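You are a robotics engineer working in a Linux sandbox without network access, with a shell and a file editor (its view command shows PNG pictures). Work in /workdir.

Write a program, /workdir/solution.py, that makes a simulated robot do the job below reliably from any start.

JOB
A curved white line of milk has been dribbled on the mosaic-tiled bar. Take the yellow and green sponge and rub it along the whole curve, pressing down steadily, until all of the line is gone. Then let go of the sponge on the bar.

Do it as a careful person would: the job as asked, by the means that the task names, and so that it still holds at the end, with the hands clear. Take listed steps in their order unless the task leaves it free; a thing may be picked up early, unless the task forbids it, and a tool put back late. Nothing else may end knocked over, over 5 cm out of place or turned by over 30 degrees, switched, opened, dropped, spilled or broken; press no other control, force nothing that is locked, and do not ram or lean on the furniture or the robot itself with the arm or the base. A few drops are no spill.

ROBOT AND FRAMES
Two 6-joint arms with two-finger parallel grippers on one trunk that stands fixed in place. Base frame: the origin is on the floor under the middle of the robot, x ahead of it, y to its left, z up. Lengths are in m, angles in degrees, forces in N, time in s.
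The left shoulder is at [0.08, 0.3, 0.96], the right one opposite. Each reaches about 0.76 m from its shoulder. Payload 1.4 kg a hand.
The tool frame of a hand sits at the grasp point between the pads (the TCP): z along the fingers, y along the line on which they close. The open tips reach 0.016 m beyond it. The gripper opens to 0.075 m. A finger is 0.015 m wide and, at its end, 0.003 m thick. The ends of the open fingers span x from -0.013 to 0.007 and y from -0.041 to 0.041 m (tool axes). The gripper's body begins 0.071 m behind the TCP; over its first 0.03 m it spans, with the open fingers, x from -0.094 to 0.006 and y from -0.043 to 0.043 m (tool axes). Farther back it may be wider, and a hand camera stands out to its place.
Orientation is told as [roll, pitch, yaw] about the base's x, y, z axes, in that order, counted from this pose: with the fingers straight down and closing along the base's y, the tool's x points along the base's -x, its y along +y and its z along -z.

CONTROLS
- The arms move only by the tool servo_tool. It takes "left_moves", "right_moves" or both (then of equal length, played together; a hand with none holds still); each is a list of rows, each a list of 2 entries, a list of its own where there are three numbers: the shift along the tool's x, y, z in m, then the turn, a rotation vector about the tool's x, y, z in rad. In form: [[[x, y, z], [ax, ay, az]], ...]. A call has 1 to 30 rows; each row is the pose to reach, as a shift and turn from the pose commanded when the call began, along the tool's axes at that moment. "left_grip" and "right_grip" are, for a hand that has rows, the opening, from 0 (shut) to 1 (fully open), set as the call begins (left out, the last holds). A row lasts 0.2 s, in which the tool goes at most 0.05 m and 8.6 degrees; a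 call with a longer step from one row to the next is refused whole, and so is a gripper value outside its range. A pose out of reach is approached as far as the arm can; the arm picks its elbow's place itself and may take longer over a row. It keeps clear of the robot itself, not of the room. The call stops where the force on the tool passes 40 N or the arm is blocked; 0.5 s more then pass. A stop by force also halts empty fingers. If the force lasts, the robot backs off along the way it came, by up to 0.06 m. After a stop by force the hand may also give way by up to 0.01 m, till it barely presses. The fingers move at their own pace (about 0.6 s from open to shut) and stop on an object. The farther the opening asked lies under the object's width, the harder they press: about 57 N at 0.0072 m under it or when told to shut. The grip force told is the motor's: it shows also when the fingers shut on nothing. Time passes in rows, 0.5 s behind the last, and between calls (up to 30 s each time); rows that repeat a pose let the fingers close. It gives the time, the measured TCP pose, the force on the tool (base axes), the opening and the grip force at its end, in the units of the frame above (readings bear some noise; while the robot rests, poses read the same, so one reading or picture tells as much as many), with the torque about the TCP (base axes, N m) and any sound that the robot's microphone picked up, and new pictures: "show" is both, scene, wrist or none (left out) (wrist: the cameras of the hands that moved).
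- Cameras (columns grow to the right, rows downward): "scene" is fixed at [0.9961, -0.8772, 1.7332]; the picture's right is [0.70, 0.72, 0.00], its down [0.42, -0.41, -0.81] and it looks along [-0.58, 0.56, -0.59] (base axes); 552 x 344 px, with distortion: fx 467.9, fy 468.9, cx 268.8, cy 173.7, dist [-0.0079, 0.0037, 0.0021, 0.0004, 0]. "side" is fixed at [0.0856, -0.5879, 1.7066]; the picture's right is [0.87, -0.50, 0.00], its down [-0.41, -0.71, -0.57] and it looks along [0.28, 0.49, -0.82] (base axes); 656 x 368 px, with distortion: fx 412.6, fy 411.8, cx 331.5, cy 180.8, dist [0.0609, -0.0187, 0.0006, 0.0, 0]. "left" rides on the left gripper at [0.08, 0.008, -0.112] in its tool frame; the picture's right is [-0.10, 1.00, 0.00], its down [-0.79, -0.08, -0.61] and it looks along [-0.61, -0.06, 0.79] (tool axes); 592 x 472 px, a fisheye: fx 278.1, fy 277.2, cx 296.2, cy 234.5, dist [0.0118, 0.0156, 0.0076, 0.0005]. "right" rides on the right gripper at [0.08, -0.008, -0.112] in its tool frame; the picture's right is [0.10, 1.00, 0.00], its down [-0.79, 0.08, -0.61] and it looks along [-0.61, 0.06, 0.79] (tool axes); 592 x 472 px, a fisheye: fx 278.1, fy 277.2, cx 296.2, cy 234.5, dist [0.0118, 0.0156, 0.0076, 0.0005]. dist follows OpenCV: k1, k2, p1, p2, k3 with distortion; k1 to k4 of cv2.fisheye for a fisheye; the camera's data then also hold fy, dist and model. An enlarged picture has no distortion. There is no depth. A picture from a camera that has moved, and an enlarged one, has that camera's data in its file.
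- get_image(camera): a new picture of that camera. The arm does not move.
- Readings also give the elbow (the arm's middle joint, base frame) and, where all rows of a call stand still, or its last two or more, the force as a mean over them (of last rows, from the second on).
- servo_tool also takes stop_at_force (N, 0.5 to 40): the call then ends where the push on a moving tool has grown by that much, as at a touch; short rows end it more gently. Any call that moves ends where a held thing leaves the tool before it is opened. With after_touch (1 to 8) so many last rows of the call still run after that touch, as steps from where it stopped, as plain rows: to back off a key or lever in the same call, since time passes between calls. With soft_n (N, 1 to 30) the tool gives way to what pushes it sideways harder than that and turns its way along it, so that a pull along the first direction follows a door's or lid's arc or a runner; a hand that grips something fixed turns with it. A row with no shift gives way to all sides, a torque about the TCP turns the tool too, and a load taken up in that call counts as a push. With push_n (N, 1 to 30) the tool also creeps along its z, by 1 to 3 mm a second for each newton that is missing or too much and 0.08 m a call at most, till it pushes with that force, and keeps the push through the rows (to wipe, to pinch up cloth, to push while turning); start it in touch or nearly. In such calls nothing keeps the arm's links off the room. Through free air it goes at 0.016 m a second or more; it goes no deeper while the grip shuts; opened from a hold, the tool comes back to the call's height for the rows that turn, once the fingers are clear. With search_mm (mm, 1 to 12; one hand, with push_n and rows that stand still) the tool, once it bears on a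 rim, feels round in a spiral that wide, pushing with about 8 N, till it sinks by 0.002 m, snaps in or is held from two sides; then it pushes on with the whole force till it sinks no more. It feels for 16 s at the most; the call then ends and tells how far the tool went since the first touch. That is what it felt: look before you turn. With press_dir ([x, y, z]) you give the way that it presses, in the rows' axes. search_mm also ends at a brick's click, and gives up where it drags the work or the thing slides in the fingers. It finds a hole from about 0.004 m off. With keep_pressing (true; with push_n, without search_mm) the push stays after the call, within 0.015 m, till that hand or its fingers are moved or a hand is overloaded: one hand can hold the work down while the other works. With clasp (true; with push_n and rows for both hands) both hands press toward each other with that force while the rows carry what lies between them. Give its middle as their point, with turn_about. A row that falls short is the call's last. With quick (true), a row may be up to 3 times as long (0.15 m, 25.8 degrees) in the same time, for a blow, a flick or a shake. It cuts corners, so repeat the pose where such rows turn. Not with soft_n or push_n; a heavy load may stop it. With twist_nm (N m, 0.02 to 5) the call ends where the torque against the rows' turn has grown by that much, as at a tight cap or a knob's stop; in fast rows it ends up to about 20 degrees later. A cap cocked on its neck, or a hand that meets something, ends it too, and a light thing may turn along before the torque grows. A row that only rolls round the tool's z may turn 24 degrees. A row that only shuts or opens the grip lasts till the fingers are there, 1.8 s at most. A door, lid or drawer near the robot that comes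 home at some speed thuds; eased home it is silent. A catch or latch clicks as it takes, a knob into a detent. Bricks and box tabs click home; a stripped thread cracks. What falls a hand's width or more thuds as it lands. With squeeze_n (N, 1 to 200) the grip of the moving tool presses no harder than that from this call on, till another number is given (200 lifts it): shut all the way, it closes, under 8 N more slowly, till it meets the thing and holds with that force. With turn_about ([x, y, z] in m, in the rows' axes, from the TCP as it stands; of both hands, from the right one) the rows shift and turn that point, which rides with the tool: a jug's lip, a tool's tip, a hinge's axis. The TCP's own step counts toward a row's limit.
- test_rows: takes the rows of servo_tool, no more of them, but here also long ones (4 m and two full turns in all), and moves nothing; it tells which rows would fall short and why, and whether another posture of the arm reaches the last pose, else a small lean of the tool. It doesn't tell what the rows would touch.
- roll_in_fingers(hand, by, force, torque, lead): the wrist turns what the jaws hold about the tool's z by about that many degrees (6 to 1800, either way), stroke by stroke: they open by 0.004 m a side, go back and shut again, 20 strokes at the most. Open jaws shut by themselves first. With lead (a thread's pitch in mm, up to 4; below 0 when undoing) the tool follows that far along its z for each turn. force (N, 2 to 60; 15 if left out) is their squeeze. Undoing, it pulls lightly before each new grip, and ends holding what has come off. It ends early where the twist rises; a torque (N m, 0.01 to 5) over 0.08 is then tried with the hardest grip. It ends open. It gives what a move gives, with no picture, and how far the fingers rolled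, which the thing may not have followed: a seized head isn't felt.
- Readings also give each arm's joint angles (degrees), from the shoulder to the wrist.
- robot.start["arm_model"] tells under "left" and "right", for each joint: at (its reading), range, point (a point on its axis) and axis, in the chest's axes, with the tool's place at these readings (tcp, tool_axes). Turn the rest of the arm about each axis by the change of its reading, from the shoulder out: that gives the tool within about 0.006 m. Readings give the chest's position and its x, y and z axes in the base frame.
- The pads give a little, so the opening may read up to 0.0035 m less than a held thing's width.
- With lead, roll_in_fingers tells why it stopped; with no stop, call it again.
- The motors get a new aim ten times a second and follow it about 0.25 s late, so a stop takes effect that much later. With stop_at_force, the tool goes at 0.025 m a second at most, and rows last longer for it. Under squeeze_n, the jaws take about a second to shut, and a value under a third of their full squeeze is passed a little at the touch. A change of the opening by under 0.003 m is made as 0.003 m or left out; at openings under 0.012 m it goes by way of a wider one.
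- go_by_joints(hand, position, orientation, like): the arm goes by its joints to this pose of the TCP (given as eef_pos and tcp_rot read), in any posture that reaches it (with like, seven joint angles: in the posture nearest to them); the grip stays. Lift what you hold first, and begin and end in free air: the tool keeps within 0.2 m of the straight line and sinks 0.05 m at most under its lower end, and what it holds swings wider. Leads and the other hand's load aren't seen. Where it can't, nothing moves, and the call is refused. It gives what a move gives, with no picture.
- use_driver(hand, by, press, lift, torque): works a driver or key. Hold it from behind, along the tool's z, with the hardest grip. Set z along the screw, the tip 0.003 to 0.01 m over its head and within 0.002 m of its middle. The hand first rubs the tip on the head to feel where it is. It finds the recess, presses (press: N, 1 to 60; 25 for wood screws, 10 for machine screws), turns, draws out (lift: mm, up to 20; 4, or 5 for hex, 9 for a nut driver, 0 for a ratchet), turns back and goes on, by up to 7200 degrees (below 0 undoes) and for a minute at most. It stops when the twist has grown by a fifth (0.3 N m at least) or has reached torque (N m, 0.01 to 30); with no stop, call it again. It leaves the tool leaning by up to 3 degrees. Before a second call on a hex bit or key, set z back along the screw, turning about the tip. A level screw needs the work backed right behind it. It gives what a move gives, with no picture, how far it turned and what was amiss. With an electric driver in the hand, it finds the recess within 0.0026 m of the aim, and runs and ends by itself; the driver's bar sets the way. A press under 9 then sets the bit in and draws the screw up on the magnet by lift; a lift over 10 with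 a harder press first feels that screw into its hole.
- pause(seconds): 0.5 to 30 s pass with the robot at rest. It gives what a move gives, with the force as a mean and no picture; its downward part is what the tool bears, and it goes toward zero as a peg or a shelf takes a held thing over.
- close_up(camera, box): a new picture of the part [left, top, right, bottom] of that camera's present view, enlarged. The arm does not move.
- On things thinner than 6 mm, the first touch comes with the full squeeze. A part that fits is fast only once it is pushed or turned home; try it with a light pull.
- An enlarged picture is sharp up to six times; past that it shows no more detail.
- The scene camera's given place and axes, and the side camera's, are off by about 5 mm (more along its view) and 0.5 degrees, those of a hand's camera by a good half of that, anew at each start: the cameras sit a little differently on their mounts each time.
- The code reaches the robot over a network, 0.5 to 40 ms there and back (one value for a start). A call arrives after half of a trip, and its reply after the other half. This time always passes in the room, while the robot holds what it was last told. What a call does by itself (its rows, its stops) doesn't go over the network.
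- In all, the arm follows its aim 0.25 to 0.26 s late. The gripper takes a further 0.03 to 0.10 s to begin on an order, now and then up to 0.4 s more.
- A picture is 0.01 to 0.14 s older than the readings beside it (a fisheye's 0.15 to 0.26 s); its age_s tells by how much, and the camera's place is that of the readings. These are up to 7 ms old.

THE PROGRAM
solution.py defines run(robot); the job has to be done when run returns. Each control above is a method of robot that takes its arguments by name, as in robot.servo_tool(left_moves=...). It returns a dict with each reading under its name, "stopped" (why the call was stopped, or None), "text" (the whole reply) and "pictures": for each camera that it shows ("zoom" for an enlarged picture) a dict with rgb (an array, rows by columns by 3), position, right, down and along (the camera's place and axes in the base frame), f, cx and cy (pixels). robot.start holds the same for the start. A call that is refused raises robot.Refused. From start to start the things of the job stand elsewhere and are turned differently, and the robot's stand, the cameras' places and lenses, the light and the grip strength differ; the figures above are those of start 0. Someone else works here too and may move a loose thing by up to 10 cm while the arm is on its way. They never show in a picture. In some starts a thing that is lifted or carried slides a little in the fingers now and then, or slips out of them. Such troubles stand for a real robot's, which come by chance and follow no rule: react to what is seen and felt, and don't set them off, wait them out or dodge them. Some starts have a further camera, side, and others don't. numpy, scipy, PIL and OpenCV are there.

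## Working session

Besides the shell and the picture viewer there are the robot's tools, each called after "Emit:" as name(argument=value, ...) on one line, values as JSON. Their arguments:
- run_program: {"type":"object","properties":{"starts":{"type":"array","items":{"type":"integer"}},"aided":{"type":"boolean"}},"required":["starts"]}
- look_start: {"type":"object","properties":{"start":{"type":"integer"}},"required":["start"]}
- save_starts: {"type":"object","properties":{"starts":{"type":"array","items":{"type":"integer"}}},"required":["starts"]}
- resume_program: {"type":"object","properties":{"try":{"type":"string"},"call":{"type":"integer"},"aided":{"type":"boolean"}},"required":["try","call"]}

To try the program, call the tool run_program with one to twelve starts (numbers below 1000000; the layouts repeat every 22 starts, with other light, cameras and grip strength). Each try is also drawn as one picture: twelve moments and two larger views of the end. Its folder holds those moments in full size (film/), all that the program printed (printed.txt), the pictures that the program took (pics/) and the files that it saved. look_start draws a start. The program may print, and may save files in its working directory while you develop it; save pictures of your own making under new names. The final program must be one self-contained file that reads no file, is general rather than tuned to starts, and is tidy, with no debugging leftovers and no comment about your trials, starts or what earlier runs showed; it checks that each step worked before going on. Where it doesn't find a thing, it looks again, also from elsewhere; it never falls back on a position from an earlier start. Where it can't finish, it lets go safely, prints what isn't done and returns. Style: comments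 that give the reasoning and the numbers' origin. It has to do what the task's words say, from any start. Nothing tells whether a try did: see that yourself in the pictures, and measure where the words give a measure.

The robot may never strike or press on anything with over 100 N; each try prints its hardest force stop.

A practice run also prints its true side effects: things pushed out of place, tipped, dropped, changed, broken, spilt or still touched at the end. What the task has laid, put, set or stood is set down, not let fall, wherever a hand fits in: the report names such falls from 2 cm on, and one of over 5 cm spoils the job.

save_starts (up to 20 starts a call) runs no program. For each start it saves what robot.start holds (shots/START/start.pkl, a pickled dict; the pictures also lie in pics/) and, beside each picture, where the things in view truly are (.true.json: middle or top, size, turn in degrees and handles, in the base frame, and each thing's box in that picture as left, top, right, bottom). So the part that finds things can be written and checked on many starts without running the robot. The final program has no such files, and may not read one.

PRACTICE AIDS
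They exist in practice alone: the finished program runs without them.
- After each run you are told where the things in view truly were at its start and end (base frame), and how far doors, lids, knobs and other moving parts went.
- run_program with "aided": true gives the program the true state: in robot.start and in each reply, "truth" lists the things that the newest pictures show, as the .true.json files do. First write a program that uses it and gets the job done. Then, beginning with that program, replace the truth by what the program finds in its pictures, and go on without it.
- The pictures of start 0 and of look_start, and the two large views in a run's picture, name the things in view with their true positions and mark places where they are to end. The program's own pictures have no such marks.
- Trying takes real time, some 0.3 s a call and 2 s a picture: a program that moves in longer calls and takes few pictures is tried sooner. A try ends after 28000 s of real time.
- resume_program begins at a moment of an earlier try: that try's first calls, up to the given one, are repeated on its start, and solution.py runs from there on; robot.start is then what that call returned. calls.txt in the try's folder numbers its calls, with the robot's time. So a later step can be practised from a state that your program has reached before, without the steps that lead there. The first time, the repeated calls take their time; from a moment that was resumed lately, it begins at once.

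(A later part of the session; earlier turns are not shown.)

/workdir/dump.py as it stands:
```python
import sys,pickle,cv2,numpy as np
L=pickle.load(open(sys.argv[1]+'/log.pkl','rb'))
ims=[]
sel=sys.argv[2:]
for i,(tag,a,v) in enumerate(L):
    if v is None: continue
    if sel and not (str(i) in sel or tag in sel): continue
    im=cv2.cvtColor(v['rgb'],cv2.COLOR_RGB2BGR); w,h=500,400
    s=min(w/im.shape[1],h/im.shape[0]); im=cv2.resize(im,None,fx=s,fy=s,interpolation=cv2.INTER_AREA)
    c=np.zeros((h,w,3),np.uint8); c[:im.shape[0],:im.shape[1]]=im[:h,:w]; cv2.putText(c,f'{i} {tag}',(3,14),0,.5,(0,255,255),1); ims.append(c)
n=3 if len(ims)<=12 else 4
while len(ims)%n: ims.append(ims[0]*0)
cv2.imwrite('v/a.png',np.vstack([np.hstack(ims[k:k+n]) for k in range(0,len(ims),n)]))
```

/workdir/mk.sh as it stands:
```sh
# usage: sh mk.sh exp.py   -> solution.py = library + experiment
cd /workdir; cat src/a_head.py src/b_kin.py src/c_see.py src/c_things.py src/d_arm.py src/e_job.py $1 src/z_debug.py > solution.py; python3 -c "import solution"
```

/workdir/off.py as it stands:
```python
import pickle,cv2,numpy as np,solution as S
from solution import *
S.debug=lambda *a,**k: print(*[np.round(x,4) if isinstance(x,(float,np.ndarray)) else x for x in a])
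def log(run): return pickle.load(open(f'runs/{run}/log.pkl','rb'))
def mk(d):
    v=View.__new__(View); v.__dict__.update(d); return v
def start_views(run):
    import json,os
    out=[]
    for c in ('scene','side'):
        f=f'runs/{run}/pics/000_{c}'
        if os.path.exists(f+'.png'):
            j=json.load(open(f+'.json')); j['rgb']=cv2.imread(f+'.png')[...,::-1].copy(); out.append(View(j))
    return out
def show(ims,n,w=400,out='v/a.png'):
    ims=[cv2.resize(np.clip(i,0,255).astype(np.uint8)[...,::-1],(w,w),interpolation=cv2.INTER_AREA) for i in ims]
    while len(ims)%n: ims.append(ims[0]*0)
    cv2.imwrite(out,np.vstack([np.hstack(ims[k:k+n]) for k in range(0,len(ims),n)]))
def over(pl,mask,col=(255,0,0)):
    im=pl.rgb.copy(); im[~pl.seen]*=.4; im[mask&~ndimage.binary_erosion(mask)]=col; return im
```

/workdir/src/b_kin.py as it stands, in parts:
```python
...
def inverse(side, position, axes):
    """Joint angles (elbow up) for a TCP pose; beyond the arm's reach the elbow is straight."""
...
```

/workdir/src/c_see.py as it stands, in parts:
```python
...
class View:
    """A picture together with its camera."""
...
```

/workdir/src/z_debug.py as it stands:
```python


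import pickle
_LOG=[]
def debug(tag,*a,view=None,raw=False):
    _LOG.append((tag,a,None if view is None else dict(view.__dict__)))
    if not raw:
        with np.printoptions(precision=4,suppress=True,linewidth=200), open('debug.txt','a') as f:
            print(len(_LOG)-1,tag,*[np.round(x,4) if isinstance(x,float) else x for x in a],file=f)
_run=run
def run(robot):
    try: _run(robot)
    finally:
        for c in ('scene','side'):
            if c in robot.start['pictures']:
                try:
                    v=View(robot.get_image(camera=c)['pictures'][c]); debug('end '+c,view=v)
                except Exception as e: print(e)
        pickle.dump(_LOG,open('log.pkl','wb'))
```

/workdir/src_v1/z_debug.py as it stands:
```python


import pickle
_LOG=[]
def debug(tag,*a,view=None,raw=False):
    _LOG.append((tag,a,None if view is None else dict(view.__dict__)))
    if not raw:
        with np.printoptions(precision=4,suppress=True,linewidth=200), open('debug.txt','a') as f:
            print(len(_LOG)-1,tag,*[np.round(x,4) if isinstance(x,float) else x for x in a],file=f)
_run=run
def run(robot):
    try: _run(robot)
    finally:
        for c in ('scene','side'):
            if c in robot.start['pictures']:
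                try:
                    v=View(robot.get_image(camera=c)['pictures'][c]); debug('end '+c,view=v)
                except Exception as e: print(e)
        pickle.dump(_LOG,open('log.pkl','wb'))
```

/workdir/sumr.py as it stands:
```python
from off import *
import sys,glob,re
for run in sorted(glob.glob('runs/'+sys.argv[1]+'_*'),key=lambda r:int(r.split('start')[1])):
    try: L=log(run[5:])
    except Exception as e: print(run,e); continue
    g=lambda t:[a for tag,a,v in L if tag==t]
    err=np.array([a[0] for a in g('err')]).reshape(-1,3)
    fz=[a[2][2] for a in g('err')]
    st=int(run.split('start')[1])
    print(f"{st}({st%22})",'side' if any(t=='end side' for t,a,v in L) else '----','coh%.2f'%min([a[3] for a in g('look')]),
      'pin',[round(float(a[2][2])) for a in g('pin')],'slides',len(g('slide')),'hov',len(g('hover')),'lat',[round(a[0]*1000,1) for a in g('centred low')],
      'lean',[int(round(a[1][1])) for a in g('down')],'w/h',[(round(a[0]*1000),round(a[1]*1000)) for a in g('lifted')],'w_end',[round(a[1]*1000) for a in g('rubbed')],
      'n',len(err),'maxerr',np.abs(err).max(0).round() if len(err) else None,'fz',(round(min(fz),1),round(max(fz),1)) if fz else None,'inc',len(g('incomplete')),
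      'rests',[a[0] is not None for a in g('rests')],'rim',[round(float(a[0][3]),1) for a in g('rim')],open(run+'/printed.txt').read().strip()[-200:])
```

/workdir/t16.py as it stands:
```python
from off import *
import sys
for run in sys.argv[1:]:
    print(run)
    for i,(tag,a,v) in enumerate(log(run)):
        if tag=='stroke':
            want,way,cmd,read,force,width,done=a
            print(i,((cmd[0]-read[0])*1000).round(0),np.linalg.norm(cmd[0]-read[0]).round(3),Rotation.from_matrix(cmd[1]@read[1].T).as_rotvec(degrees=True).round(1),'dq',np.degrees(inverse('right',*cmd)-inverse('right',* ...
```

```bash
cd /workdir && python3 sumr.py 019; grep -vE "sponge fit|^ \[|end s" runs/019_start50/debug.txt | cut -c1-250; grep -h "pin" runs/019*/debug.txt | cut -c1-160; grep -h incomplete runs/019*/debug.txt | cut -c1-300
```

```text
44(0) side coh0.43 pin [11] slides 1 hov 3 lat [np.float64(1.0)] lean [20] w/h [(33, 33)] w_end [34] n 12 maxerr [13. 15.  4.] fz (np.float64(5.2), np.float64(10.6)) inc 0 rests [True] rim [2.6] 
45(1) side coh0.46 pin [10] slides 1 hov 4 lat [np.float64(-0.1)] lean [45] w/h [(30, 34)] w_end [31] n 12 maxerr [25. 53.  6.] fz (np.float64(5.1), np.float64(10.1)) inc 2 rests [True] rim [1.5] 
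46(2) side coh0.44 pin [13] slides 0 hov 3 lat [np.float64(-0.5)] lean [35] w/h [(33, 30)] w_end [34] n 12 maxerr [11.  9.  3.] fz (np.float64(5.2), np.float64(8.7)) inc 0 rests [True] rim [1.8] 
47(3) side coh0.39 pin [7] slides 0 hov 1 lat [np.float64(0.6)] lean [20] w/h [(38, 28)] w_end [35] n 12 maxerr [15. 12.  2.] fz (np.float64(5.6), np.float64(10.3)) inc 0 rests [True] rim [2.0] 
48(4) side coh0.52 pin [12] slides 0 hov 1 lat [np.float64(0.8)] lean [25] w/h [(38, 27)] w_end [34] n 11 maxerr [ 56. 113.   9.] fz (np.float64(5.7), np.float64(13.4)) inc 12 rests [True] rim [1.3] 
49(5) side coh0.52 pin [8] slides 0 hov 1 lat [np.float64(1.6)] lean [35] w/h [(34, 29)] w_end [36] n 12 maxerr [12. 14.  4.] fz (np.float64(4.8), np.float64(9.9)) inc 0 rests [True] rim [1.2] 
50(6) side coh0.62 pin [6] slides 0 hov 0 lat [] lean [] w/h [] w_end [] n 0 maxerr None fz None inc 0 rests [] rim [] Not done: the placemat could not be held down
51(7) side coh0.44 pin [10] slides 0 hov 2 lat [np.float64(1.0)] lean [25] w/h [(34, 29)] w_end [35] n 12 maxerr [ 8. 15.  2.] fz (np.float64(5.1), np.float64(11.6)) inc 0 rests [True] rim [2.3] 
52(8) side coh0.49 pin [8] slides 0 hov 1 lat [np.float64(-1.4)] lean [25] w/h [(33, 32)] w_end [33] n 12 maxerr [15. 15.  2.] fz (np.float64(5.0), np.float64(9.9)) inc 0 rests [True] rim [1.5] 
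53(9) side coh0.54 pin [7] slides 1 hov 4 lat [np.float64(-2.7)] lean [45] w/h [(46, 28)] w_end [36] n 12 maxerr [35. 76. 31.] fz (np.float64(5.0), np.float64(9.2)) inc 2 rests [False] rim [1.1] 
54(10) side coh0.50 pin [9] slides 1 hov 2 lat [np.float64(1.5)] lean [35] w/h [(36, 27)] w_end [36] n 12 maxerr [ 9. 11.  2.] fz (np.float64(5.9), np.float64(8.9)) inc 0 rests [True] rim [1.6] 
1 look right [-1.9954 -2.6391  0.6634] 0.0063 0.6661 [-0.0052  0.002 ]
3 look left [ 2.4695  1.691  -1.5428] -0.0045 0.6232 [ 0.0046 -0.0032]
10 look left [ 4.0193 -0.1018 -1.7787] -0.0093 0.6419 [ 0.0046 -0.003 ]
11 milk left [ 0.4394 -0.0675] [0.0915 0.1485] [0.096 0.17 ]
12 pin0 [0.4244 0.1696] [0.4232 0.1698 0.9326] [ 4.9 -2.   0.9] [ 0.0006 -0.0002  0.0037]
13 pin [0.4244 0.1696] [0.4201 0.1716 0.9246] [-5.1  0.2  5.5] [-0.0076  0.0044 -0.0209] (327, -242, 334, 525)
15 look left [ 3.9518 -0.1638 -1.7657] -0.0099 0.6648 [ 0.0046 -0.0032]
16 second
12 pin0 [0.4469 0.2311] [0.4469 0.2314 0.934 ] [ 3.6 -0.8  1.2] [ 0.0005 -0.0001  0.0044]
13 pin [0.4469 0.2311] [0.4464 0.232  0.9309] [-2.1 -1.5 11.3] [-0.0116  0.0027 -0.0275] (336, -128, 322, 456)
12 pin0 [0.5833 0.2846] [0.5835 0.2847 0.9346] [8.5 0.2 2.3] [-0.0002  0.0024  0.0053]
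13 pin [0.5833 0.2846] [0.581  0.2855 0.9281] [-0.4 -0.5 10.1] [-0.041   0.0016 -0.0558] (477, -69, 331, 453)
12 pin0 [0.4387 0.2844] [0.4397 0.2844 0.9354] [ 6.2 -1.1  2.6] [-0.0001  0.0003  0.0015]
13 pin [0.4387 0.2844] [0.4392 0.2845 0.9327] [ 2.8 -0.8 13.4] [-0.0142  0.0012 -0.0278] (335, -91, 328, 471)
10 pin0 [0.446  0.1762] [0.4451 0.1764 0.9346] [ 8.2 -4.3  3. ] [ 0.0004 -0.0007  0.0026]
11 pin [0.446  0.1762] [0.4395 0.1772 0.925 ] [-3.7 -0.3  7.4] [-0.0106  0.0041 -0.0241] (329, -183, 331, 468)
12 pin0 [0.4873 0.2336] [0.4875 0.2334 0.9368] [ 6.3 -0.8  2.7] [ 0.0006 -0.0005  0.001 ]
13 pin [0.4873 0.2336] [0.4874 0.2343 0.9339] [ 2.3 -2.3 12.3] [-0.013   0.0017 -0.0352] (384, -125, 325, 453)
12 pin0 [0.503  0.2759] [0.5027 0.276  0.9359] [ 4.7 -0.9  2.6] [0.0006 0.0009 0.0031]
13 pin [0.503  0.2759] [0.5022 0.2762 0.9317] [-6.2 -0.7  8.4] [-0.0127  0.0031 -0.0348] (390, -77, 322, 453)
12 pin0 [0.4244 0.1696] [0.4232 0.1698 0.9326] [ 4.9 -2.   0.9] [ 0.0006 -0.0002  0.0037]
13 pin [0.4244 0.1696] [0.4201 0.1716 0.9246] [-5.1  0.2  5.5] [-0.0076  0.0044 -0.0209] (327, -242, 334, 525)
11 pin0 [0.4395 0.2334] [0.4392 0.2332 0.9348] [ 5.3 -0.6  2.9] [ 0.0002  0.0004 -0.0006]
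12 pin [0.4395 0.2334] [0.4383 0.2331 0.9325] [-1.4 -0.8 10.3] [-0.0133  0.0026 -0.0284] (336, -197, 322, 525)
11 pin0 [0.4478 0.2324] [0.4487 0.2317 0.9355] [ 3.4 -1.7  2.5] [ 0.      0.0005 -0.    ]
12 pin [0.4478 0.2324] [0.4463 0.2321 0.9286] [-3.5 -0.2  8. ] [-0.0148  0.0029 -0.0259] (328, -124, 328, 456)
11 pin0 [0.4815 0.3812] [0.482  0.3812 0.9339] [5.6 0.6 1.2] [ 0.     -0.0004  0.0039]
12 pin [0.4815 0.3812] [0.4812 0.3828 0.9298] [-2.2 -1.1  6.7] [-0.0154 -0.003  -0.0314] (391, 30, 322, 451)
13 pin0 [0.4285 0.2366] [0.4284 0.235  0.9333] [3.4 0.  2.8] [-0.0007  0.0016 -0.001 ]
14 pin [0.4285 0.2366] [0.4256 0.2358 0.9296] [-0.7  0.8  9.2] [-0.0109  0.0028 -0.0242] (334, -128, 325, 459)
85 incomplete right None ['right hand out of reach, approached as far as the arm can: row 12 (row 12: the arm is stretched; short by 0.003 m and 0.0 degrees)'] [38.9, 67.2, 0.0, 18.0, 49.4, 97.0, 3.4]
105 incomplete right None ["right hand out of reach, approached as far as the arm can: row 3 (row 3: the arm can't take that pose from this posture; short by 0.017 m and 4.0 degrees)"] [28.8, 52.9, 0.0, 17.0, 81.4, 111.2, 11.1]
46 incomplete right None ["right hand out of reach, approached as far as the arm can: row 18 (row 18: the arm can't take that pose from this posture; short by 0.001 m and 0.0 degrees)"] [36.5, 63.5, 0.0, 17.0, 72.9, 92.6, 2.3]
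53 incomplete right None ["right hand out of reach, approached as far as the arm can: row 5 (row 5: the arm can't take that pose from this posture; short by 0.004 m and 0.0 degrees)"] [32.9, 63.9, 0.0, 15.8, 83.3, 99.5, -0.1]
56 incomplete right None ["right hand out of reach, approached as far as the arm can: row 3 (row 3: the arm can't take that pose from this posture; short by 0.006 m and 0.0 degrees)"] [34.7, 67.1, 0.0, 11.1, 85.5, 100.1, 1.6]
61 incomplete right None ["right hand out of reach, approached as far as the arm can: row 2 (row 2: the arm can't take that pose from this posture; short by 0.005 m and 0.0 degrees)"] [37.2, 65.9, 0.0, 14.0, 71.5, 87.1, 4.8]
63 incomplete right None ["right hand out of reach, approached as far as the arm can: row 1 (row 1: the arm can't take that pose from this posture; short by 0.006 m and 0.0 degrees)"] [37.2, 66.6, 0.0, 12.0, 72.1, 87.0, 4.8]
65 incomplete right None ["right hand out of reach, approached as far as the arm can: row 1 (row 1: the arm can't take that pose from this posture; short by 0.009 m and 0.0 degrees)"] [37.3, 66.2, 0.0, 12.2, 71.9, 86.9, 4.8]
67 incomplete right None ["right hand out of reach, approached as far as the arm can: row 1 (row 1: the arm can't take that pose from this posture; short by 0.007 m and 0.0 degrees)"] [37.3, 66.1, 0.0, 12.2, 72.0, 86.7, 4.8]
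69 incomplete right None ["right hand out of reach, approached as far as the arm can: row 1 (row 1: the arm can't take that pose from this posture; short by 0.007 m and 0.0 degrees)"] [37.3, 65.8, 0.0, 12.5, 72.0, 86.5, 4.8]
71 incomplete right None ["right hand out of reach, approached as far as the arm can: row 1 (row 1: the arm can't take that pose from this posture; short by 0.006 m and 0.0 degrees)"] [37.3, 65.8, 0.0, 12.5, 72.0, 86.4, 4.9]
73 incomplete right None ["right hand out of reach, approached as far as the arm can: row 1 (row 1: the arm can't take that pose from this posture; short by 0.006 m and 0.0 degrees)"] [37.4, 65.7, 0.0, 12.4, 72.2, 86.3, 4.9]
75 incomplete right None ["right hand out of reach, approached as far as the arm can: row 1 (row 1: the arm can't take that pose from this posture; short by 0.005 m and 0.0 degrees)"] [37.4, 65.4, 0.0, 12.9, 72.1, 85.9, 4.8]
86 incomplete right None ['right hand out of reach, approached as far as the arm can: row 10 (row 10: joint 4 at its end (1 is at the shoulder); short by 0.019 m and 1.0 degrees)'] [30.9, 47.8, 0.0, 21.5, 84.8, 87.1, -0.7]
78 incomplete right None ['right hand out of reach, approached as far as the arm can: row 9 (row 9: the arm is stretched; short by 0.006 m and 1.0 degrees)'] [52.7, 67.7, 0.0, 18.7, 44.5, 93.8, 3.7]
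87 incomplete right None ["right hand out of reach, approached as far as the arm can: row 11 (row 11: the arm can't take that pose from this posture; short by 0.01 m and 3.0 degrees)"] [27.9, 58.6, 0.0, 18.9, 72.1, 124.0, 29.2]
```

View /workdir/runs/019_start50/film.png

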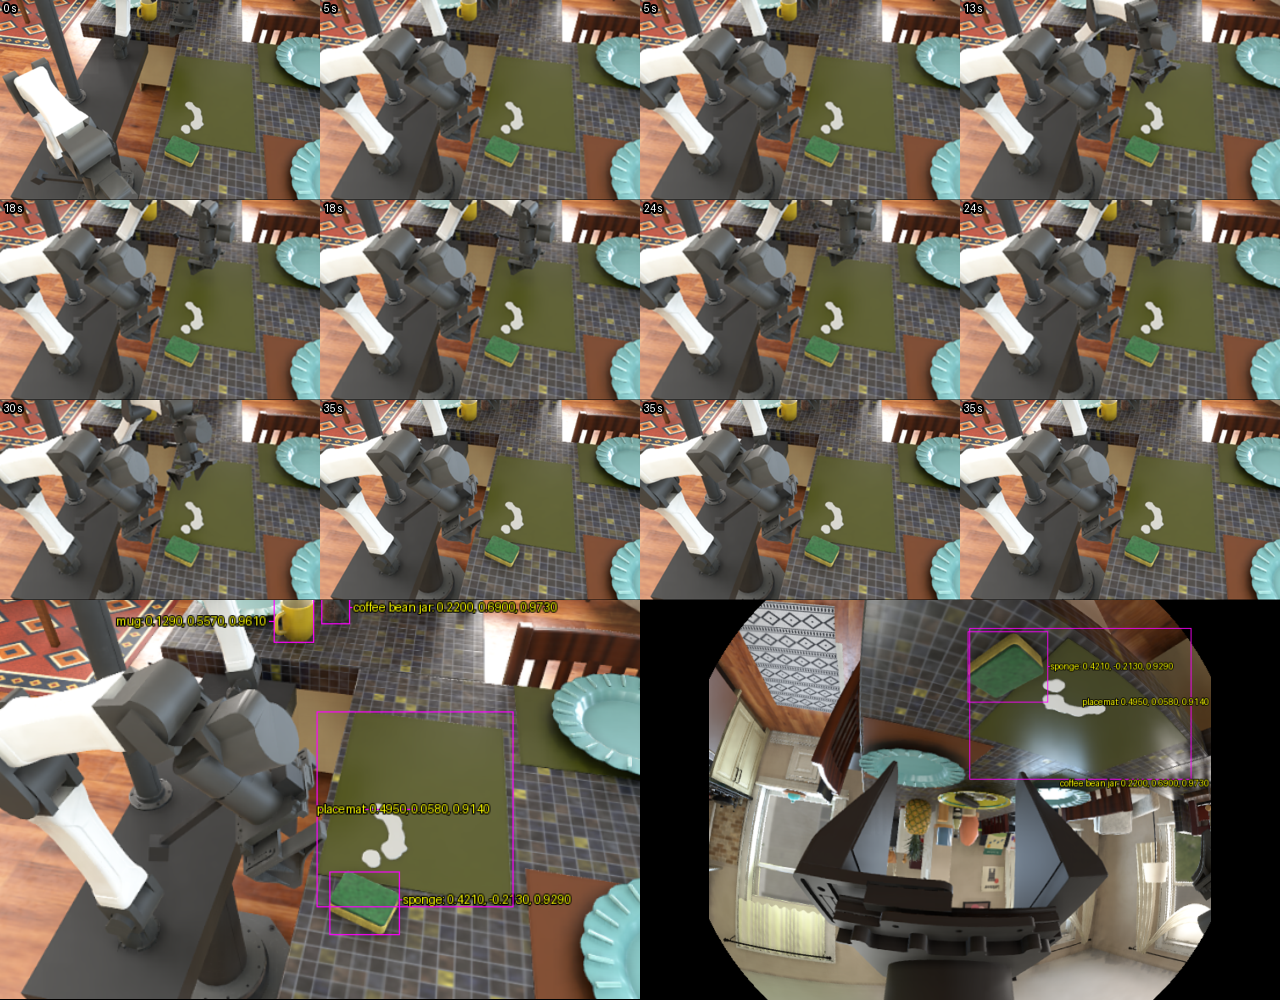

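```bash
cd /workdir && for r in 019_start48 019_start53 019_start45; do echo == $r; grep -vE "sponge fit|end s|look |rise|centred" runs/$r/debug.txt | cut -c1-200; done; python3 t16.py 019_start48 019_start53
```

```text
== 019_start48
11 milk left [ 0.493  -0.0162] [0.075 0.147] [0.08  0.154]
12 pin0 [0.4873 0.2336] [0.4875 0.2334 0.9368] [ 6.3 -0.8  2.7] [ 0.0006 -0.0005  0.001 ]
13 pin [0.4873 0.2336] [0.4874 0.2343 0.9339] [ 2.3 -2.3 12.3] [-0.013   0.0017 -0.0352] (384, -125, 325, 453)
16 milk right [ 0.4946 -0.0052] [0.075 0.147] [0.075 0.147]
17 line [[ 0.457  -0.0796]
 [ 0.4786 -0.0596]
 [ 0.501  -0.0407]
 [ 0.51   -0.0137]
 [ 0.5067  0.0155]
 [ 0.489   0.0384]
 [ 0.4685  0.0595]] 25.0
23 hover (array([ 0.5541, -0.3319,  0.9442]), np.float64(3.3716540599647695)) [0.0013 0.0005 0.0018] 1.6616
27 touch [ 0.5483 -0.3333  0.9392] [-0.0005  0.0001 -0.0113] [ 5.8 -2.1  6.5]
31 down [ 0.5461 -0.3332  0.9383] [14.0009 25.    ] [-4.7 -0.5 -2.1]
32 lifted 0.0379 0.0266
33 pressed [0.0011 0.0005 0.0003] [-5.6 -3.5  5.5]
35 err [ 6.743   8.6158 -0.5   ] [0. 0.] [-4.3 -6.7  6.7] 0.0381 True
37 err [0.1806 2.9455 0.2   ] [-4.7201 -6.0311] [-2.  -8.8  6.3] 0.0381 True
39 err [ 1.901   6.4221 -2.6   ] [0. 0.] [ 5.6  9.3 10.6] 0.0382 True
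41 err [-10.2617  -9.3181  -3.5   ] [-1.3307 -4.4955] [7.  6.  8.2] 0.0381 True
43 err [ 5.3386  4.0423 -0.8   ] [-4.8465 -8.0929] [-5.  -7.9  6.2] 0.0381 True
45 err [0.8092 0.6629 0.    ] [ -8.5835 -10.9225] [ 0.3 -5.8  6.3] 0.0381 True
46 incomplete right None ["right hand out of reach, approached as far as the arm can: row 18 (row 18: the arm can't take that pose from this posture; short by 0.001 m and 0.0 degrees)"] [36.5, 63.5, 0
48 err [-5.8456 30.4917  2.9   ] [5.8525 2.0272] [-8.2  1.5  8.3] 0.0382 False
50 err [-17.6957 -47.0152  -3.8   ] [5.8525 2.0272] [9.1 5.6 5.7] 0.0381 True
52 err [ -0.157  -57.9842  -3.1   ] [ -9.15   -11.3865] [-1.3 -8.9 11.7] 0.0359 True
53 incomplete right None ["right hand out of reach, approached as far as the arm can: row 5 (row 5: the arm can't take that pose from this posture; short by 0.004 m and 0.0 degrees)"] [32.9, 63.9, 0.0
55 err [  55.6806 -112.5545   -1.    ] [-9.0401 29.2024] [-2.1 -8.7 13.4] 0.0342 False
56 incomplete right None ["right hand out of reach, approached as far as the arm can: row 3 (row 3: the arm can't take that pose from this posture; short by 0.006 m and 0.0 degrees)"] [34.7, 67.1, 0.0
58 err [ -5.299  -24.3779  -9.    ] [18.2394 30.    ] [-1.4 -8.9 10. ] 0.0337 False
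59 rubbed False 0.0337
61 incomplete right None ["right hand out of reach, approached as far as the arm can: row 2 (row 2: the arm can't take that pose from this posture; short by 0.005 m and 0.0 degrees)"] [37.2, 65.9, 0.0
63 incomplete right None ["right hand out of reach, approached as far as the arm can: row 1 (row 1: the arm can't take that pose from this posture; short by 0.006 m and 0.0 degrees)"] [37.2, 66.6, 0.0
65 incomplete right None ["right hand out of reach, approached as far as the arm can: row 1 (row 1: the arm can't take that pose from this posture; short by 0.009 m and 0.0 degrees)"] [37.3, 66.2, 0.0
67 incomplete right None ["right hand out of reach, approached as far as the arm can: row 1 (row 1: the arm can't take that pose from this posture; short by 0.007 m and 0.0 degrees)"] [37.3, 66.1, 0.0
69 incomplete right None ["right hand out of reach, approached as far as the arm can: row 1 (row 1: the arm can't take that pose from this posture; short by 0.007 m and 0.0 degrees)"] [37.3, 65.8, 0.0
71 incomplete right None ["right hand out of reach, approached as far as the arm can: row 1 (row 1: the arm can't take that pose from this posture; short by 0.006 m and 0.0 degrees)"] [37.3, 65.8, 0.0
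73 incomplete right None ["right hand out of reach, approached as far as the arm can: row 1 (row 1: the arm can't take that pose from this posture; short by 0.006 m and 0.0 degrees)"] [37.4, 65.7, 0.0
75 incomplete right None ["right hand out of reach, approached as far as the arm can: row 1 (row 1: the arm can't take that pose from this posture; short by 0.005 m and 0.0 degrees)"] [37.4, 65.4, 0.0
76 set down [ 0.5287 -0.2867  0.938 ] [ 2.4 -0.3  3.9]
84 rests (array([ 0.536 , -0.2847,  0.9465]), np.float64(0.2705487194040127)) (array([ 0.547 , -0.2925]), np.float64(0.24436238231654317))
86 incomplete right None ['right hand out of reach, approached as far as the arm can: row 10 (row 10: joint 4 at its end (1 is at the shoulder); short by 0.019 m and 1.0 degrees)'] [30.9, 47.8, 0.0, 2
89 rim [-0.0236  0.7982  1.0897  1.3479] 1.0
90 left None
93 second
== 019_start53
10 milk left [0.4975 0.1301] [0.0765 0.147 ] [0.088 0.174]
11 pin0 [0.4815 0.3812] [0.482  0.3812 0.9339] [5.6 0.6 1.2] [ 0.     -0.0004  0.0039]
12 pin [0.4815 0.3812] [0.4812 0.3828 0.9298] [-2.2 -1.1  6.7] [-0.0154 -0.003  -0.0314] (391, 30, 322, 451)
15 milk right [0.4951 0.15  ] [0.0765 0.1485] [0.0765 0.147 ]
16 line [[0.458  0.0742]
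 [0.479  0.0947]
 [0.501  0.1139]
 [0.5104 0.1407]
 [0.507  0.1698]
 [0.4889 0.1924]
 [0.4713 0.2153]] 45.0
21 hover (array([ 0.6426, -0.1345,  0.9428]), np.float64(1.9311158009878773)) [ 0.001  -0.0061  0.0049] 1.6529
26 hover (array([ 0.6393, -0.1363,  0.9468]), np.float64(1.9457263531009408)) [-0.0048 -0.0044 -0.0106] 1.5557
31 hover (array([ 0.6444, -0.134 ,  0.9414]), np.float64(1.9298104139420598)) [-0.0016  0.0016  0.0039] 1.3212
32 slide [ 0.6444 -0.134   0.9414] [-84.3065 -50.5839  45.    ] 0.01 0.01
33 sliding [ 0.6371 -0.1312  0.9497] [ 0.6385 -0.1293  0.9583] [-8.1 -1.6  1.6]
34 sliding [ 0.6371 -0.1312  0.9497] [ 0.6405 -0.1293  0.9491] [-2.1 -1.2  6.2]
35 sliding [ 0.6398 -0.1404  0.9497] [ 0.6456 -0.1396  0.9532] [-13.4  -0.9   2.9]
36 sliding [ 0.6302 -0.1433  0.9497] [ 0.6381 -0.141   0.9512] [-5.1  0.7  3.4]
41 slid (array([ 0.6299, -0.1576,  0.9448]), np.float64(-0.30862436197633275))
45 hover (array([ 0.6253, -0.1579,  0.9502]), np.float64(2.8245958234430457)) [ 0.0054 -0.0003  0.0002] 1.9596
51 touch [ 0.612  -0.1535  0.9452] [-0.0001 -0.0005 -0.0117] [3.3 1.3 6.3]
55 down [ 0.6108 -0.1546  0.9382] [-17.6829  45.    ] [-6.  -1.4 -0.9]
56 lifted 0.0464 0.0284
57 pressed [ 0.0022  0.0001 -0.0002] [-0.3  0.2  7.8]
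59 err [ 2.3712  6.726  -0.7   ] [0. 0.] [-2.8 -8.3  7.5] 0.036 True
61 err [-0.5336  2.7195 -0.1   ] [-1.6598 -4.7082] [-2.4 -9.7  6.5] 0.036 True
63 err [ 1.1277 -0.7496 -2.4   ] [0. 0.] [5.9 9.6 9.2] 0.0364 True
65 err [-8.6928 -1.7728 -2.3   ] [-0.7894  0.5247] [4.7 6.6 6.6] 0.036 True
67 err [0.7693 3.7393 0.1   ] [-1.2863 -6.6119] [ -6.1 -10.6   5. ] 0.036 True
69 err [-1.1136  0.9682 -0.1   ] [-1.8249 -9.2294] [ -3.3 -11.1   6.8] 0.036 True
71 err [ -3.1179  -7.391  -30.6   ] [5.2956 1.7657] [2.9 8.8 6.5] 0.036 True
73 err [ 1.1461  9.9247 -2.7   ] [7.4782 6.9394] [5.7 7.1 8.2] 0.036 True
75 err [ 2.8712  5.626  -0.1   ] [-1.0453 -9.9072] [-4.6 -9.1  5.6] 0.036 True
77 err [-1.2336  2.5195  0.    ] [ -3.0552 -13.8454] [ 4.1 -2.3  8.7] 0.036 True
78 incomplete right None ['right hand out of reach, approached as far as the arm can: row 9 (row 9: the arm is stretched; short by 0.006 m and 1.0 degrees)'] [52.7, 67.7, 0.0, 18.7, 44.5, 93.8, 3.7]
80 err [-35.1723  76.0504   1.3   ] [ 6.6759 -0.0079] [-4.4 -3.2  8.2] 0.0364 False
82 err [ -6.1928 -37.4728  -7.6   ] [ 6.6759 -0.0079] [5.5 5.2 7.3] 0.036 True
83 rubbed True 0.036
87 incomplete right None ["right hand out of reach, approached as far as the arm can: row 11 (row 11: the arm can't take that pose from this posture; short by 0.01 m and 3.0 degrees)"] [27.9, 58.6, 0.
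88 set down [ 0.6004 -0.1199  0.9396] [5.1 3.3 2.7]
93 rests None (array([ 0.6098, -0.121 ]), np.float64(-0.3086243619763327))
97 rim [-0.0157  0.6264  0.9378  1.118 ] 1.0
98 left None
101 second
== 019_start45
11 milk left [0.5891 0.0333] [0.075 0.147] [0.082 0.164]
12 pin0 [0.5833 0.2846] [0.5835 0.2847 0.9346] [8.5 0.2 2.3] [-0.0002  0.0024  0.0053]
13 pin [0.5833 0.2846] [0.581  0.2855 0.9281] [-0.4 -0.5 10.1] [-0.041   0.0016 -0.0558] (477, -69, 331, 453)
16 milk right [0.5933 0.0406] [0.0735 0.147 ] [0.075 0.147]
17 line [[ 0.5566 -0.0342]
 [ 0.5783 -0.0144]
 [ 0.6005  0.0045]
 [ 0.6088  0.0318]
 [ 0.6049  0.0608]
 [ 0.5876  0.084 ]
 [ 0.5643  0.102 ]] 45.0
23 hover (array([ 0.6253, -0.1971,  0.9458]), np.float64(1.8624532055954883)) [ 0.0025 -0.0052  0.0026] 0.9504
29 hover (array([ 0.6272, -0.1967,  0.9444]), np.float64(1.8562904491066556)) [-0.001  -0.001   0.0007] 0.5955
30 slide [ 0.6272 -0.1967  0.9444] [-82.8849 -74.5964  45.    ] 0.0 0.0
31 sliding [ 0.621  -0.1909  0.9528] [ 0.623  -0.1901  0.9588] [-8.6 -2.1 -0.4]
32 sliding [ 0.621  -0.1909  0.9528] [ 0.6239 -0.1895  0.9494] [9.6 4.2 8.5]
33 sliding [ 0.6235 -0.2044  0.9528] [ 0.6278 -0.2023  0.9502] [-10.7   0.9   1. ]
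34 sliding [ 0.6235 -0.2044  0.9528] [ 0.6278 -0.2024  0.9504] [-5.7  0.1  2.6]
41 slid (array([ 0.6272, -0.2069,  0.9438]), np.float64(-0.02161227490552186))
46 hover (array([ 0.6201, -0.2073,  0.9466]), np.float64(3.1178466211312656)) [ 0.0019 -0.0015 -0.0121] 0.7475
52 hover (array([ 0.6195, -0.2071,  0.9472]), np.float64(-0.022271607094163055)) [-0.0003  0.0011  0.0002] 0.2899
56 touch [ 0.6055 -0.2068  0.9422] [ 0.0053  0.0006 -0.014 ] [0.4 0.6 4.3]
62 down [ 0.6093 -0.2071  0.9412] [-1.2383 45.    ] [-7.9 -1.3 -2.3]
63 lifted 0.0304 0.0344
64 pressed [-0.0012 -0.0019 -0.0017] [-2.1 -0.9  9.6]
66 err [ 2.1741  9.8236 -1.9   ] [0. 0.] [-8.1 -9.6  5.2] 0.0308 True
68 err [ 2.5648 -0.3076 -1.8   ] [-1.5218 -6.8765] [9.9 3.  9.6] 0.0308 True
70 err [ 0.1942  6.9436 -3.9   ] [0. 0.] [ 2.4  8.4 10.1] 0.0308 True
72 err [-3.8524 -5.4079 -4.7   ] [-0.1359 -4.8605] [7.3 5.5 7.3] 0.0308 True
74 err [ 1.8665  5.7504 -1.5   ] [-3.3172 -6.6612] [-7.  -8.7  5.1] 0.0308 True
76 err [ 3.4823 -2.9462 -1.8   ] [ -4.6238 -10.6865] [9.4 1.6 8.6] 0.0308 True
78 err [ 3.2319 -3.345  -3.1   ] [ 2.5607 -1.075 ] [-7.6 -0.2  6.8] 0.0308 True
80 err [-4.0284  2.7458 -4.3   ] [0.2984 1.2665] [6.9 5.4 8.1] 0.0308 True
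82 err [ 2.5741  7.9236 -1.5   ] [-7.0614 -8.6241] [-5.7 -9.   6.3] 0.0308 True
84 err [ 3.2648 -2.5076 -1.4   ] [ -8.8632 -14.1706] [10.1  1.9 10.1] 0.0308 True
85 incomplete right None ['right hand out of reach, approached as far as the arm can: row 12 (row 12: the arm is stretched; short by 0.003 m and 0.0 degrees)'] [38.9, 67.2, 0.0, 18.0, 49.4, 97.0, 3.4]
87 err [-25.4058  53.0436  -1.7   ] [ 3.1183 -0.6555] [-6.3  0.1  8.4] 0.0308 False
89 err [ -0.7524 -31.0079  -6.2   ] [ 3.1183 -0.6555] [9.  6.3 9.9] 0.0308 True
90 rubbed True 0.0308
94 set down [ 0.5921 -0.1682  0.9495] [6.  3.8 2.4]
103 rests (array([ 0.6021, -0.1704,  0.9465]), np.float64(-0.05139231482650289)) (array([ 0.6153, -0.1674]), np.float64(-0.021612274905521783))
105 incomplete right None ["right hand out of reach, approached as far as the arm can: row 3 (row 3: the arm can't take that pose from this posture; short by 0.017 m and 4.0 degrees)"] [28.8, 52.9, 0.
108 rim [-0.0114  0.9908  1.2842  1.4995] 1.0
109 left None
112 second
019_start48
34 [-26.  16. -28.] 0.041 [-0.1  6.9  2.3] dq [ 1.7  3.4 -1.1  3.4  3.7  1.2] err [ 7.  9. -0.] [ 2.7 -1.8  0.4] [-4.3 -6.7  6.7] True
36 [-44.   4. -35.] 0.057 [-2.5 10.6  2.3] dq [1.9 2.8 1.  5.5 5.4 1.9] err [0. 3. 0.] [ 1.9 -1.3  0.7] [-2.  -8.8  6.3] True
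38 [-17. -54. -37.] 0.067 [-11.5   7.9  -2.4] dq [-2.2  2.9  1.1  8.8 -5.  -1.7] err [ 2.  6. -3.] [ 0.8 -0.9  0.2] [ 5.6  9.3 10.6] True
40 [-41. -29. -34.] 0.06 [-6.5 10.1 -0.2] dq [-0.5  1.2  4.7  6.1 -0.8 -0.6] err [-10.  -9.  -3.] [-2.1  3.2 -0.4] [7.  6.  8.2] True
42 [-29.  12. -26.] 0.04 [0.  6.6 2.1] dq [1.6 1.4 2.1 1.8 3.6 1.2] err [ 5.  4. -1.] [ 2.6 -1.6  0.5] [-5.  -7.9  6.2] True
44 [-48.   0. -33.] 0.059 [-2.3 10.1  2.4] dq [2.  0.5 4.7 3.6 5.2 1.9] err [1. 1. 0.] [ 1.8 -0.9  0.5] [ 0.3 -5.8  6.3] True
47 [0. 0. 0.] 0.0 [0. 0. 0.] dq [0. 0. 0. 0. 0. 0.] err [-6. 30.  3.] [-0.4 -0.5 -0. ] [-8.2  1.5  8.3] False
49 [-26.  15. -34.] 0.046 [5.3 1.2 2.9] dq [  1.4  -4.6  14.7 -11.4   5.5  -0.6] err [-18. -47.  -4.] [-13.4  12.4  -4.3] [9.1 5.6 5.7] True
51 [-28.  71. -24.] 0.08 [13.   0.8  5.2] dq [  4.6  -5.3  15.9 -16.8  10.9   3.4] err [ -0. -58.  -3.] [-10.    4.4  -3.3] [-1.3 -8.9 11.7] True
54 [0. 0. 0.] 0.0 [0. 0. 0.] dq [0. 0. 0. 0. 0. 0.] err [  56. -113.   -1.] [-12.1   3.4  -4. ] [-2.1 -8.7 13.4] False
57 [0. 0. 0.] 0.0 [0. 0. 0.] dq [0. 0. 0. 0. 0. 0.] err [ -5. -24.  -9.] [-12.4   3.8  -3.9] [-1.4 -8.9 10. ] False
019_start53
58 [-35.   3. -46.] 0.058 [-4.4  8.5  2.8] dq [ 1.6  3.4 -0.6  6.2  2.8  1.2] err [ 2.  7. -1.] [ 2.1 -1.2  0.6] [-2.8 -8.3  7.5] True
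60 [-49.  -2. -58.] 0.076 [-7.1 10.2  4. ] dq [ 2.3  4.4 -1.7  9.   4.1  1.7] err [-1.  3. -0.] [ 2.5 -0.7  0.9] [-2.4 -9.7  6.5] True
62 [-17. -59. -71.] 0.094 [-14.1   9.2  -2.9] dq [-1.9  3.   2.9 10.5 -3.6 -1.7] err [ 1. -1. -2.] [-0.4 -0.1 -0.8] [5.9 9.6 9.2] True
64 [-42. -43. -68.] 0.091 [-11.1  11.5  -0.2] dq [-0.3  2.4  5.2  8.4 -0.4 -0.4] err [-9. -2. -2.] [-1.7  2.7  0.1] [4.7 6.6 6.6] True
66 [-34.  -2. -45.] 0.056 [-4.   7.4  2.4] dq [1.4 1.7 2.9 3.3 2.5 1.1] err [1. 4. 0.] [ 1.7 -0.3  1. ] [ -6.1 -10.6   5. ] True
68 [-48.  -6. -56.] 0.074 [-6.5  9.5  3.9] dq [2.1 2.  3.1 5.7 4.1 1.5] err [-1.  1. -0.] [ 1.9 -0.1  0.9] [ -3.3 -11.1   6.8] True
70 [ -6. -50. -44.] 0.067 [-9.5  4.6 -2.7] dq [-2.  -1.2  8.1  3.  -3.5 -1.8] err [ -3.  -7. -31.] [-5.   4.6 -0.9] [2.9 8.8 6.5] True
72 [-44. -47. -69.] 0.094 [-11.   11.7  -0.3] dq [-0.6  1.5  6.6  8.1 -0.4 -0.7] err [ 1. 10. -3.] [-1.5  2.8  0. ] [5.7 7.1 8.2] True
74 [-36.  -6. -46.] 0.059 [-4.3  7.4  2.3] dq [1.3 0.3 5.6 2.4 2.2 0.8] err [ 3.  6. -0.] [ 2.  -0.2  1.2] [-4.6 -9.1  5.6] True
76 [-50. -11. -57.] 0.076 [-6.7  9.7  3.5] dq [ 1.9 -0.4  7.8  3.8  3.9  1.6] err [-1.  3.  0.] [ 2.1 -0.1  1.3] [ 4.1 -2.3  8.7] True
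79 [0. 0. 0.] 0.0 [0. 0. 0.] dq [0. 0. 0. 0. 0. 0.] err [-35.  76.   1.] [-0.  -1.1 -0.8] [-4.4 -3.2  8.2] False
81 [-37.  -7. -63.] 0.074 [3.  4.  3.2] dq [  0.3  -3.6  20.2 -15.5   5.6  -0.1] err [ -6. -37.  -8.] [-15.2  10.8  -4.2] [5.5 5.2 7.3] True
```

```bash
cd /workdir && sed -n 62,92p runs/019_start53/calls.txt | tr '\n' ';'; python3 - <<'EOF'
from off import *
L=log('019_start53')
for i in (62,68,70,72):
    want,way,cmd,read,force,width,done=L[i][1]
    print(i,want[0].round(4),cmd[0].round(4),read[0].round(4),np.degrees(inverse('right',*cmd)).round(1),np.degrees(inverse('right',*read)).round(1),np.degrees(inverse('right',*want)).round(1))
EOF
python3 dump.py runs/019_start53 55 56 83 92 96 100
```

```text
62 80.5 s servo_tool;63 81.7 s servo_tool;64 83.8 s servo_tool;65 87.7 s servo_tool;66 90.7 s servo_tool;67 95.2 s servo_tool;68 98.4 s servo_tool;69 102.7 s servo_tool;70 105.7 s servo_tool;71 110.4 s servo_tool;72 113.5 s servo_tool;73 117.9 s servo_tool;74 120.8 s servo_tool;75 123.2 s servo_tool;76 129.7 s servo_tool;77 130.8 s pause;78 130.8 s get_image;79 133.5 s servo_tool;80 134.4 s servo_tool;81 135.2 s servo_tool;82 137.9 s servo_tool;83 139.9 s servo_tool;84 141.6 s servo_tool;85 142.3 s servo_tool;86 143.5 s servo_tool;87 145.6 s servo_tool;88 146.6 s pause;89 146.6 s get_image;90 149.8 s servo_tool;91 150.8 s pause;92 150.8 s get_image;62 [0.5005 0.1423 0.9439] [0.4851 0.0825 0.8701] [0.5016 0.1416 0.9415] [42.5 53.  41.9 39.5 -0.8 -3.2] [44.4 50.  39.1 29.   2.8 -1.5] [44.3 49.6 39.3 28.9  3.6 -1.8]
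68 [0.4419 0.2134 0.9439] [0.3927 0.2086 0.888 ] [0.4408 0.2144 0.9438] [55.8 55.4 36.6 35.   2.1  6.2] [53.7 53.3 33.5 29.4 -2.   4.7] [54.  55.7 28.2 34.  -3.6  4.7]
70 [0.5124 0.1435 0.9439] [0.5034 0.0857 0.869 ] [0.5093 0.1361 0.9133] [41.4 58.7 31.6 44.2 -0.1 -3.9] [43.4 59.9 23.5 41.2  3.4 -2.1] [43.5 53.1 32.9 31.8  4.2 -2.3]
72 [0.4565 0.0553 0.9439] [0.4136 0.0181 0.8724] [0.4576 0.0652 0.9412] [40.2 31.6 77.3 28.4  6.3 -4.4] [40.8 30.2 70.7 20.3  6.7 -3.6] [40.1 26.4 77.4 14.2  6.7 -4.6]
```

View /workdir/v/a.png

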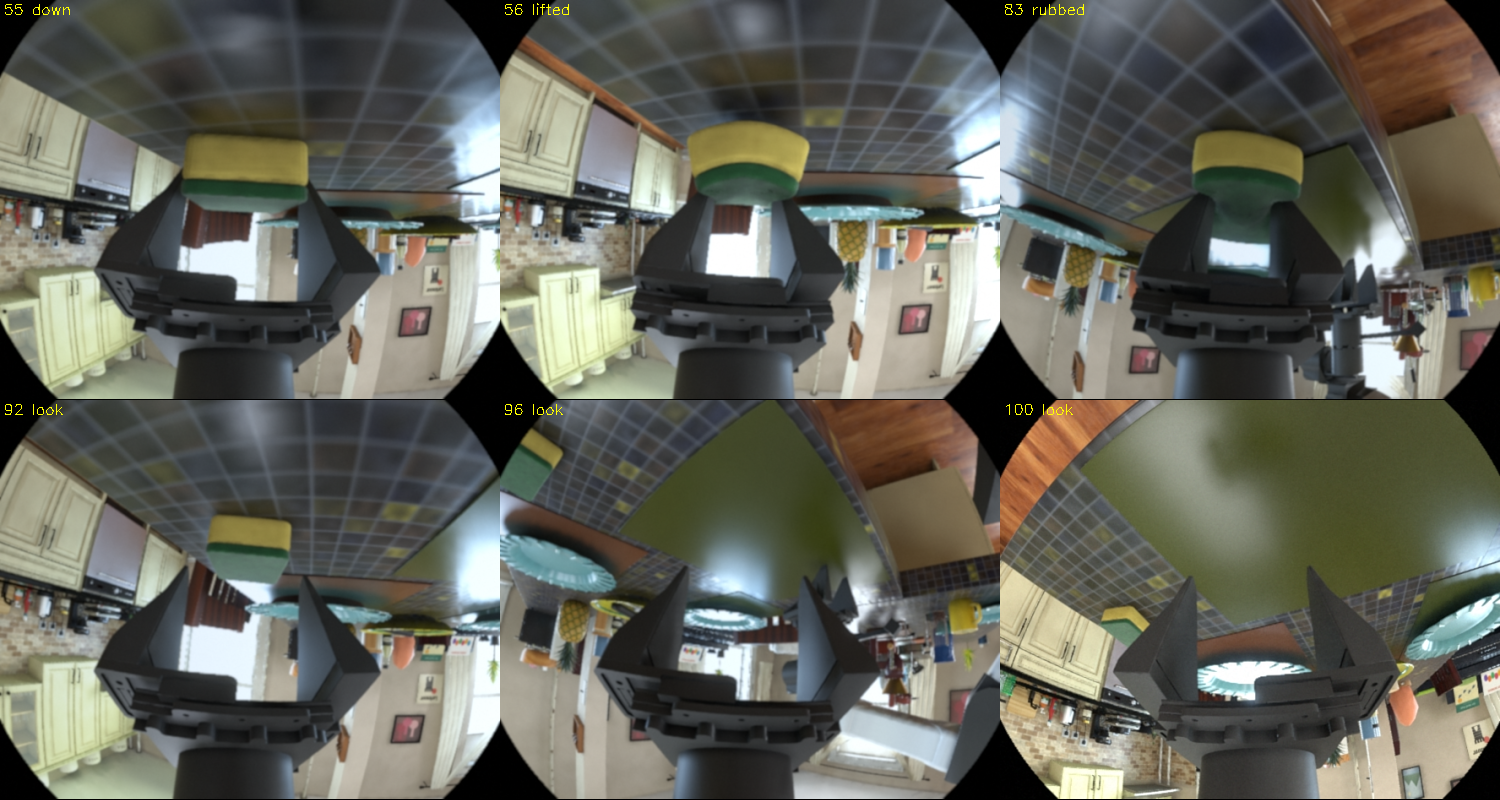

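View /workdir/runs/019_start53/film.png

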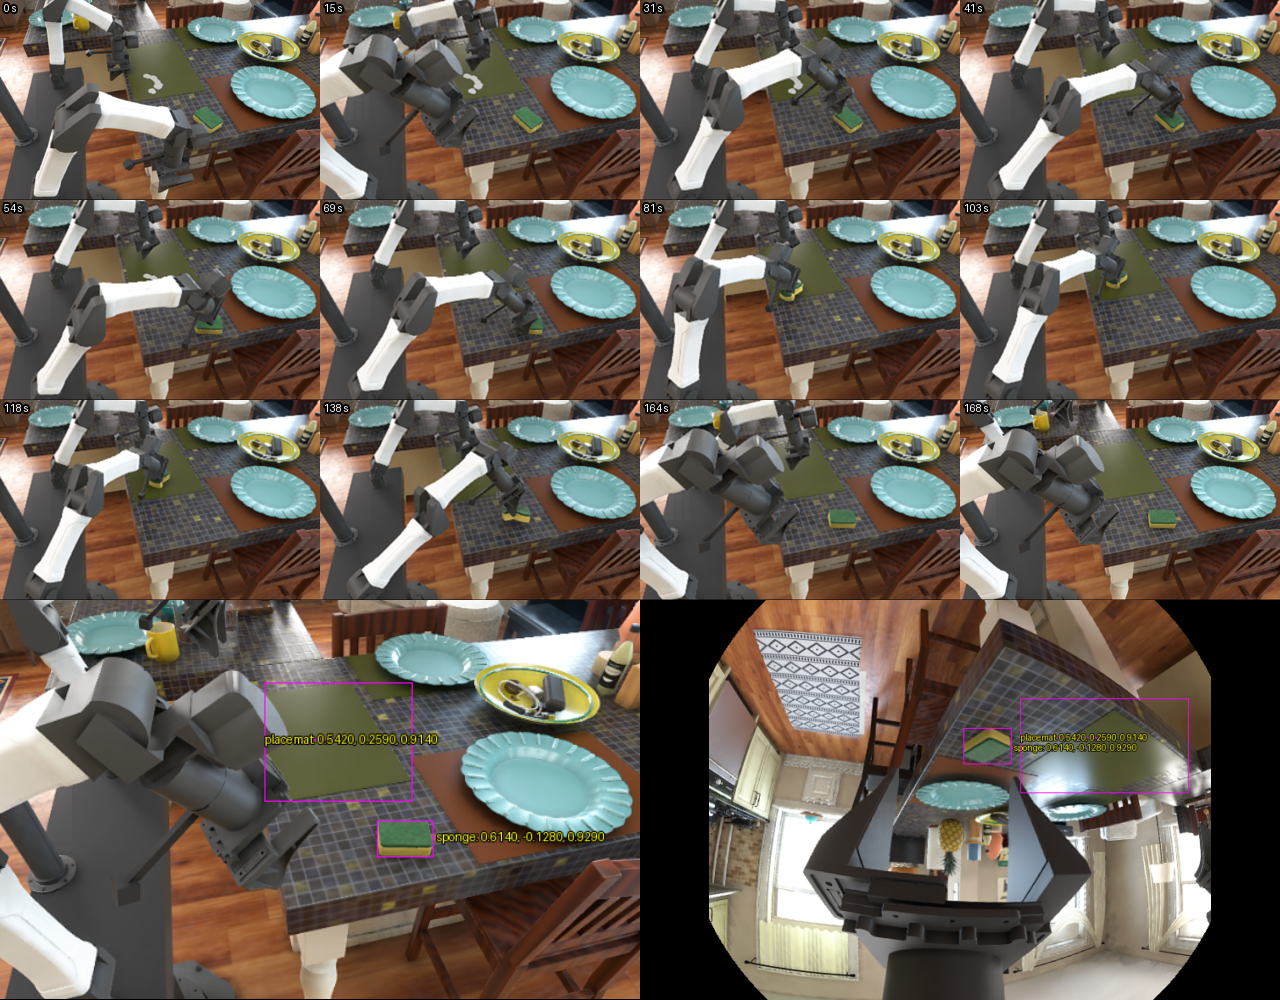

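```bash
cd /workdir && cat > x5.py <<'EOF'


def run(robot):
    print(robot.start['text'])
    for t in (0.5,2):
        r=robot.pause(seconds=t); print(r['right_eef_pos'],r['right_tcp_rot'],r['right_ft_force'],r['right_grip_width'])
    for c in ('right','left','scene'):
        debug(c,view=View(robot.get_image(camera=c)['pictures'][c]))
EOF
sh mk.sh x5.py; sed -i "s/if c in robot.start\['pictures'\]:/if c in robot.start.get('pictures',{}):/" src/z_debug.py; sh mk.sh x5.py
```

```text
(no output)
```

Emit:
resume_program(try="019_start53", call=71)

```text
start 53: the program ran to its end; ended at 114 s after 5 calls; force stops 0; side effects: mat end is still touched; wing sponge is still touched; picture: runs/020_start53/film.png
truly, at the start (base frame, m): sponge middle [0.634, -0.136, 0.929]; placemat middle [0.545, 0.257, 0.914], turned -90.0 degrees
truly, at the end (base frame, m): sponge middle [0.529, 0.154, 0.931]; placemat middle [0.543, 0.259, 0.914], turned -90.0 degrees
clock: 110.4
left_eef_pos: [0.4791, 0.384, 0.9338]
left_tcp_rot: [-1.8, -12.2, 8.3]
left_ft_force: [-0.9, -0.1, 11.2]
left_ft_torque: [0.31, 0.25, 0.02]
left_grip_width: 0.0749
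left_grasp_force: 0.0
left_joint angles: [-12.0, 34.1, 0.0, 69.8, 64.1, 87.5, -3.6]
left_elbow: [0.2239, 0.3351, 1.1788]
right_eef_pos: [0.5092, 0.1362, 0.9133]
right_tcp_rot: [1.5, -41.7, 46.2]
right_ft_force: [2.9, 8.4, 5.9]
right_ft_torque: [0.08, 0.0, -0.14]
right_grip_width: 0.036
right_grasp_force: 9.0
right_joint angles: [43.4, 60.3, 0.0, 36.3, 41.8, 86.6, -2.1]
right_elbow: [0.2411, -0.1291, 1.0909]
right joints allow a turn about the tool's z of: [120.0, -110.0]
chest position: [-0.0003, 0.0001, 0.9602]
chest axes: [[1.0, 0.0, 0.0003], [0.0, 1.0, 0.0001], [-0.0003, -0.0001, 1.0]]
[0.5176, 0.1436, 0.9416] [1.1, -46.4, 46.4] [3.9, 8.5, 10.2] 0.0364
[0.5187, 0.1421, 0.9415] [1.1, -46.4, 46.4] [3.5, 7.3, 10.5] 0.0364
```

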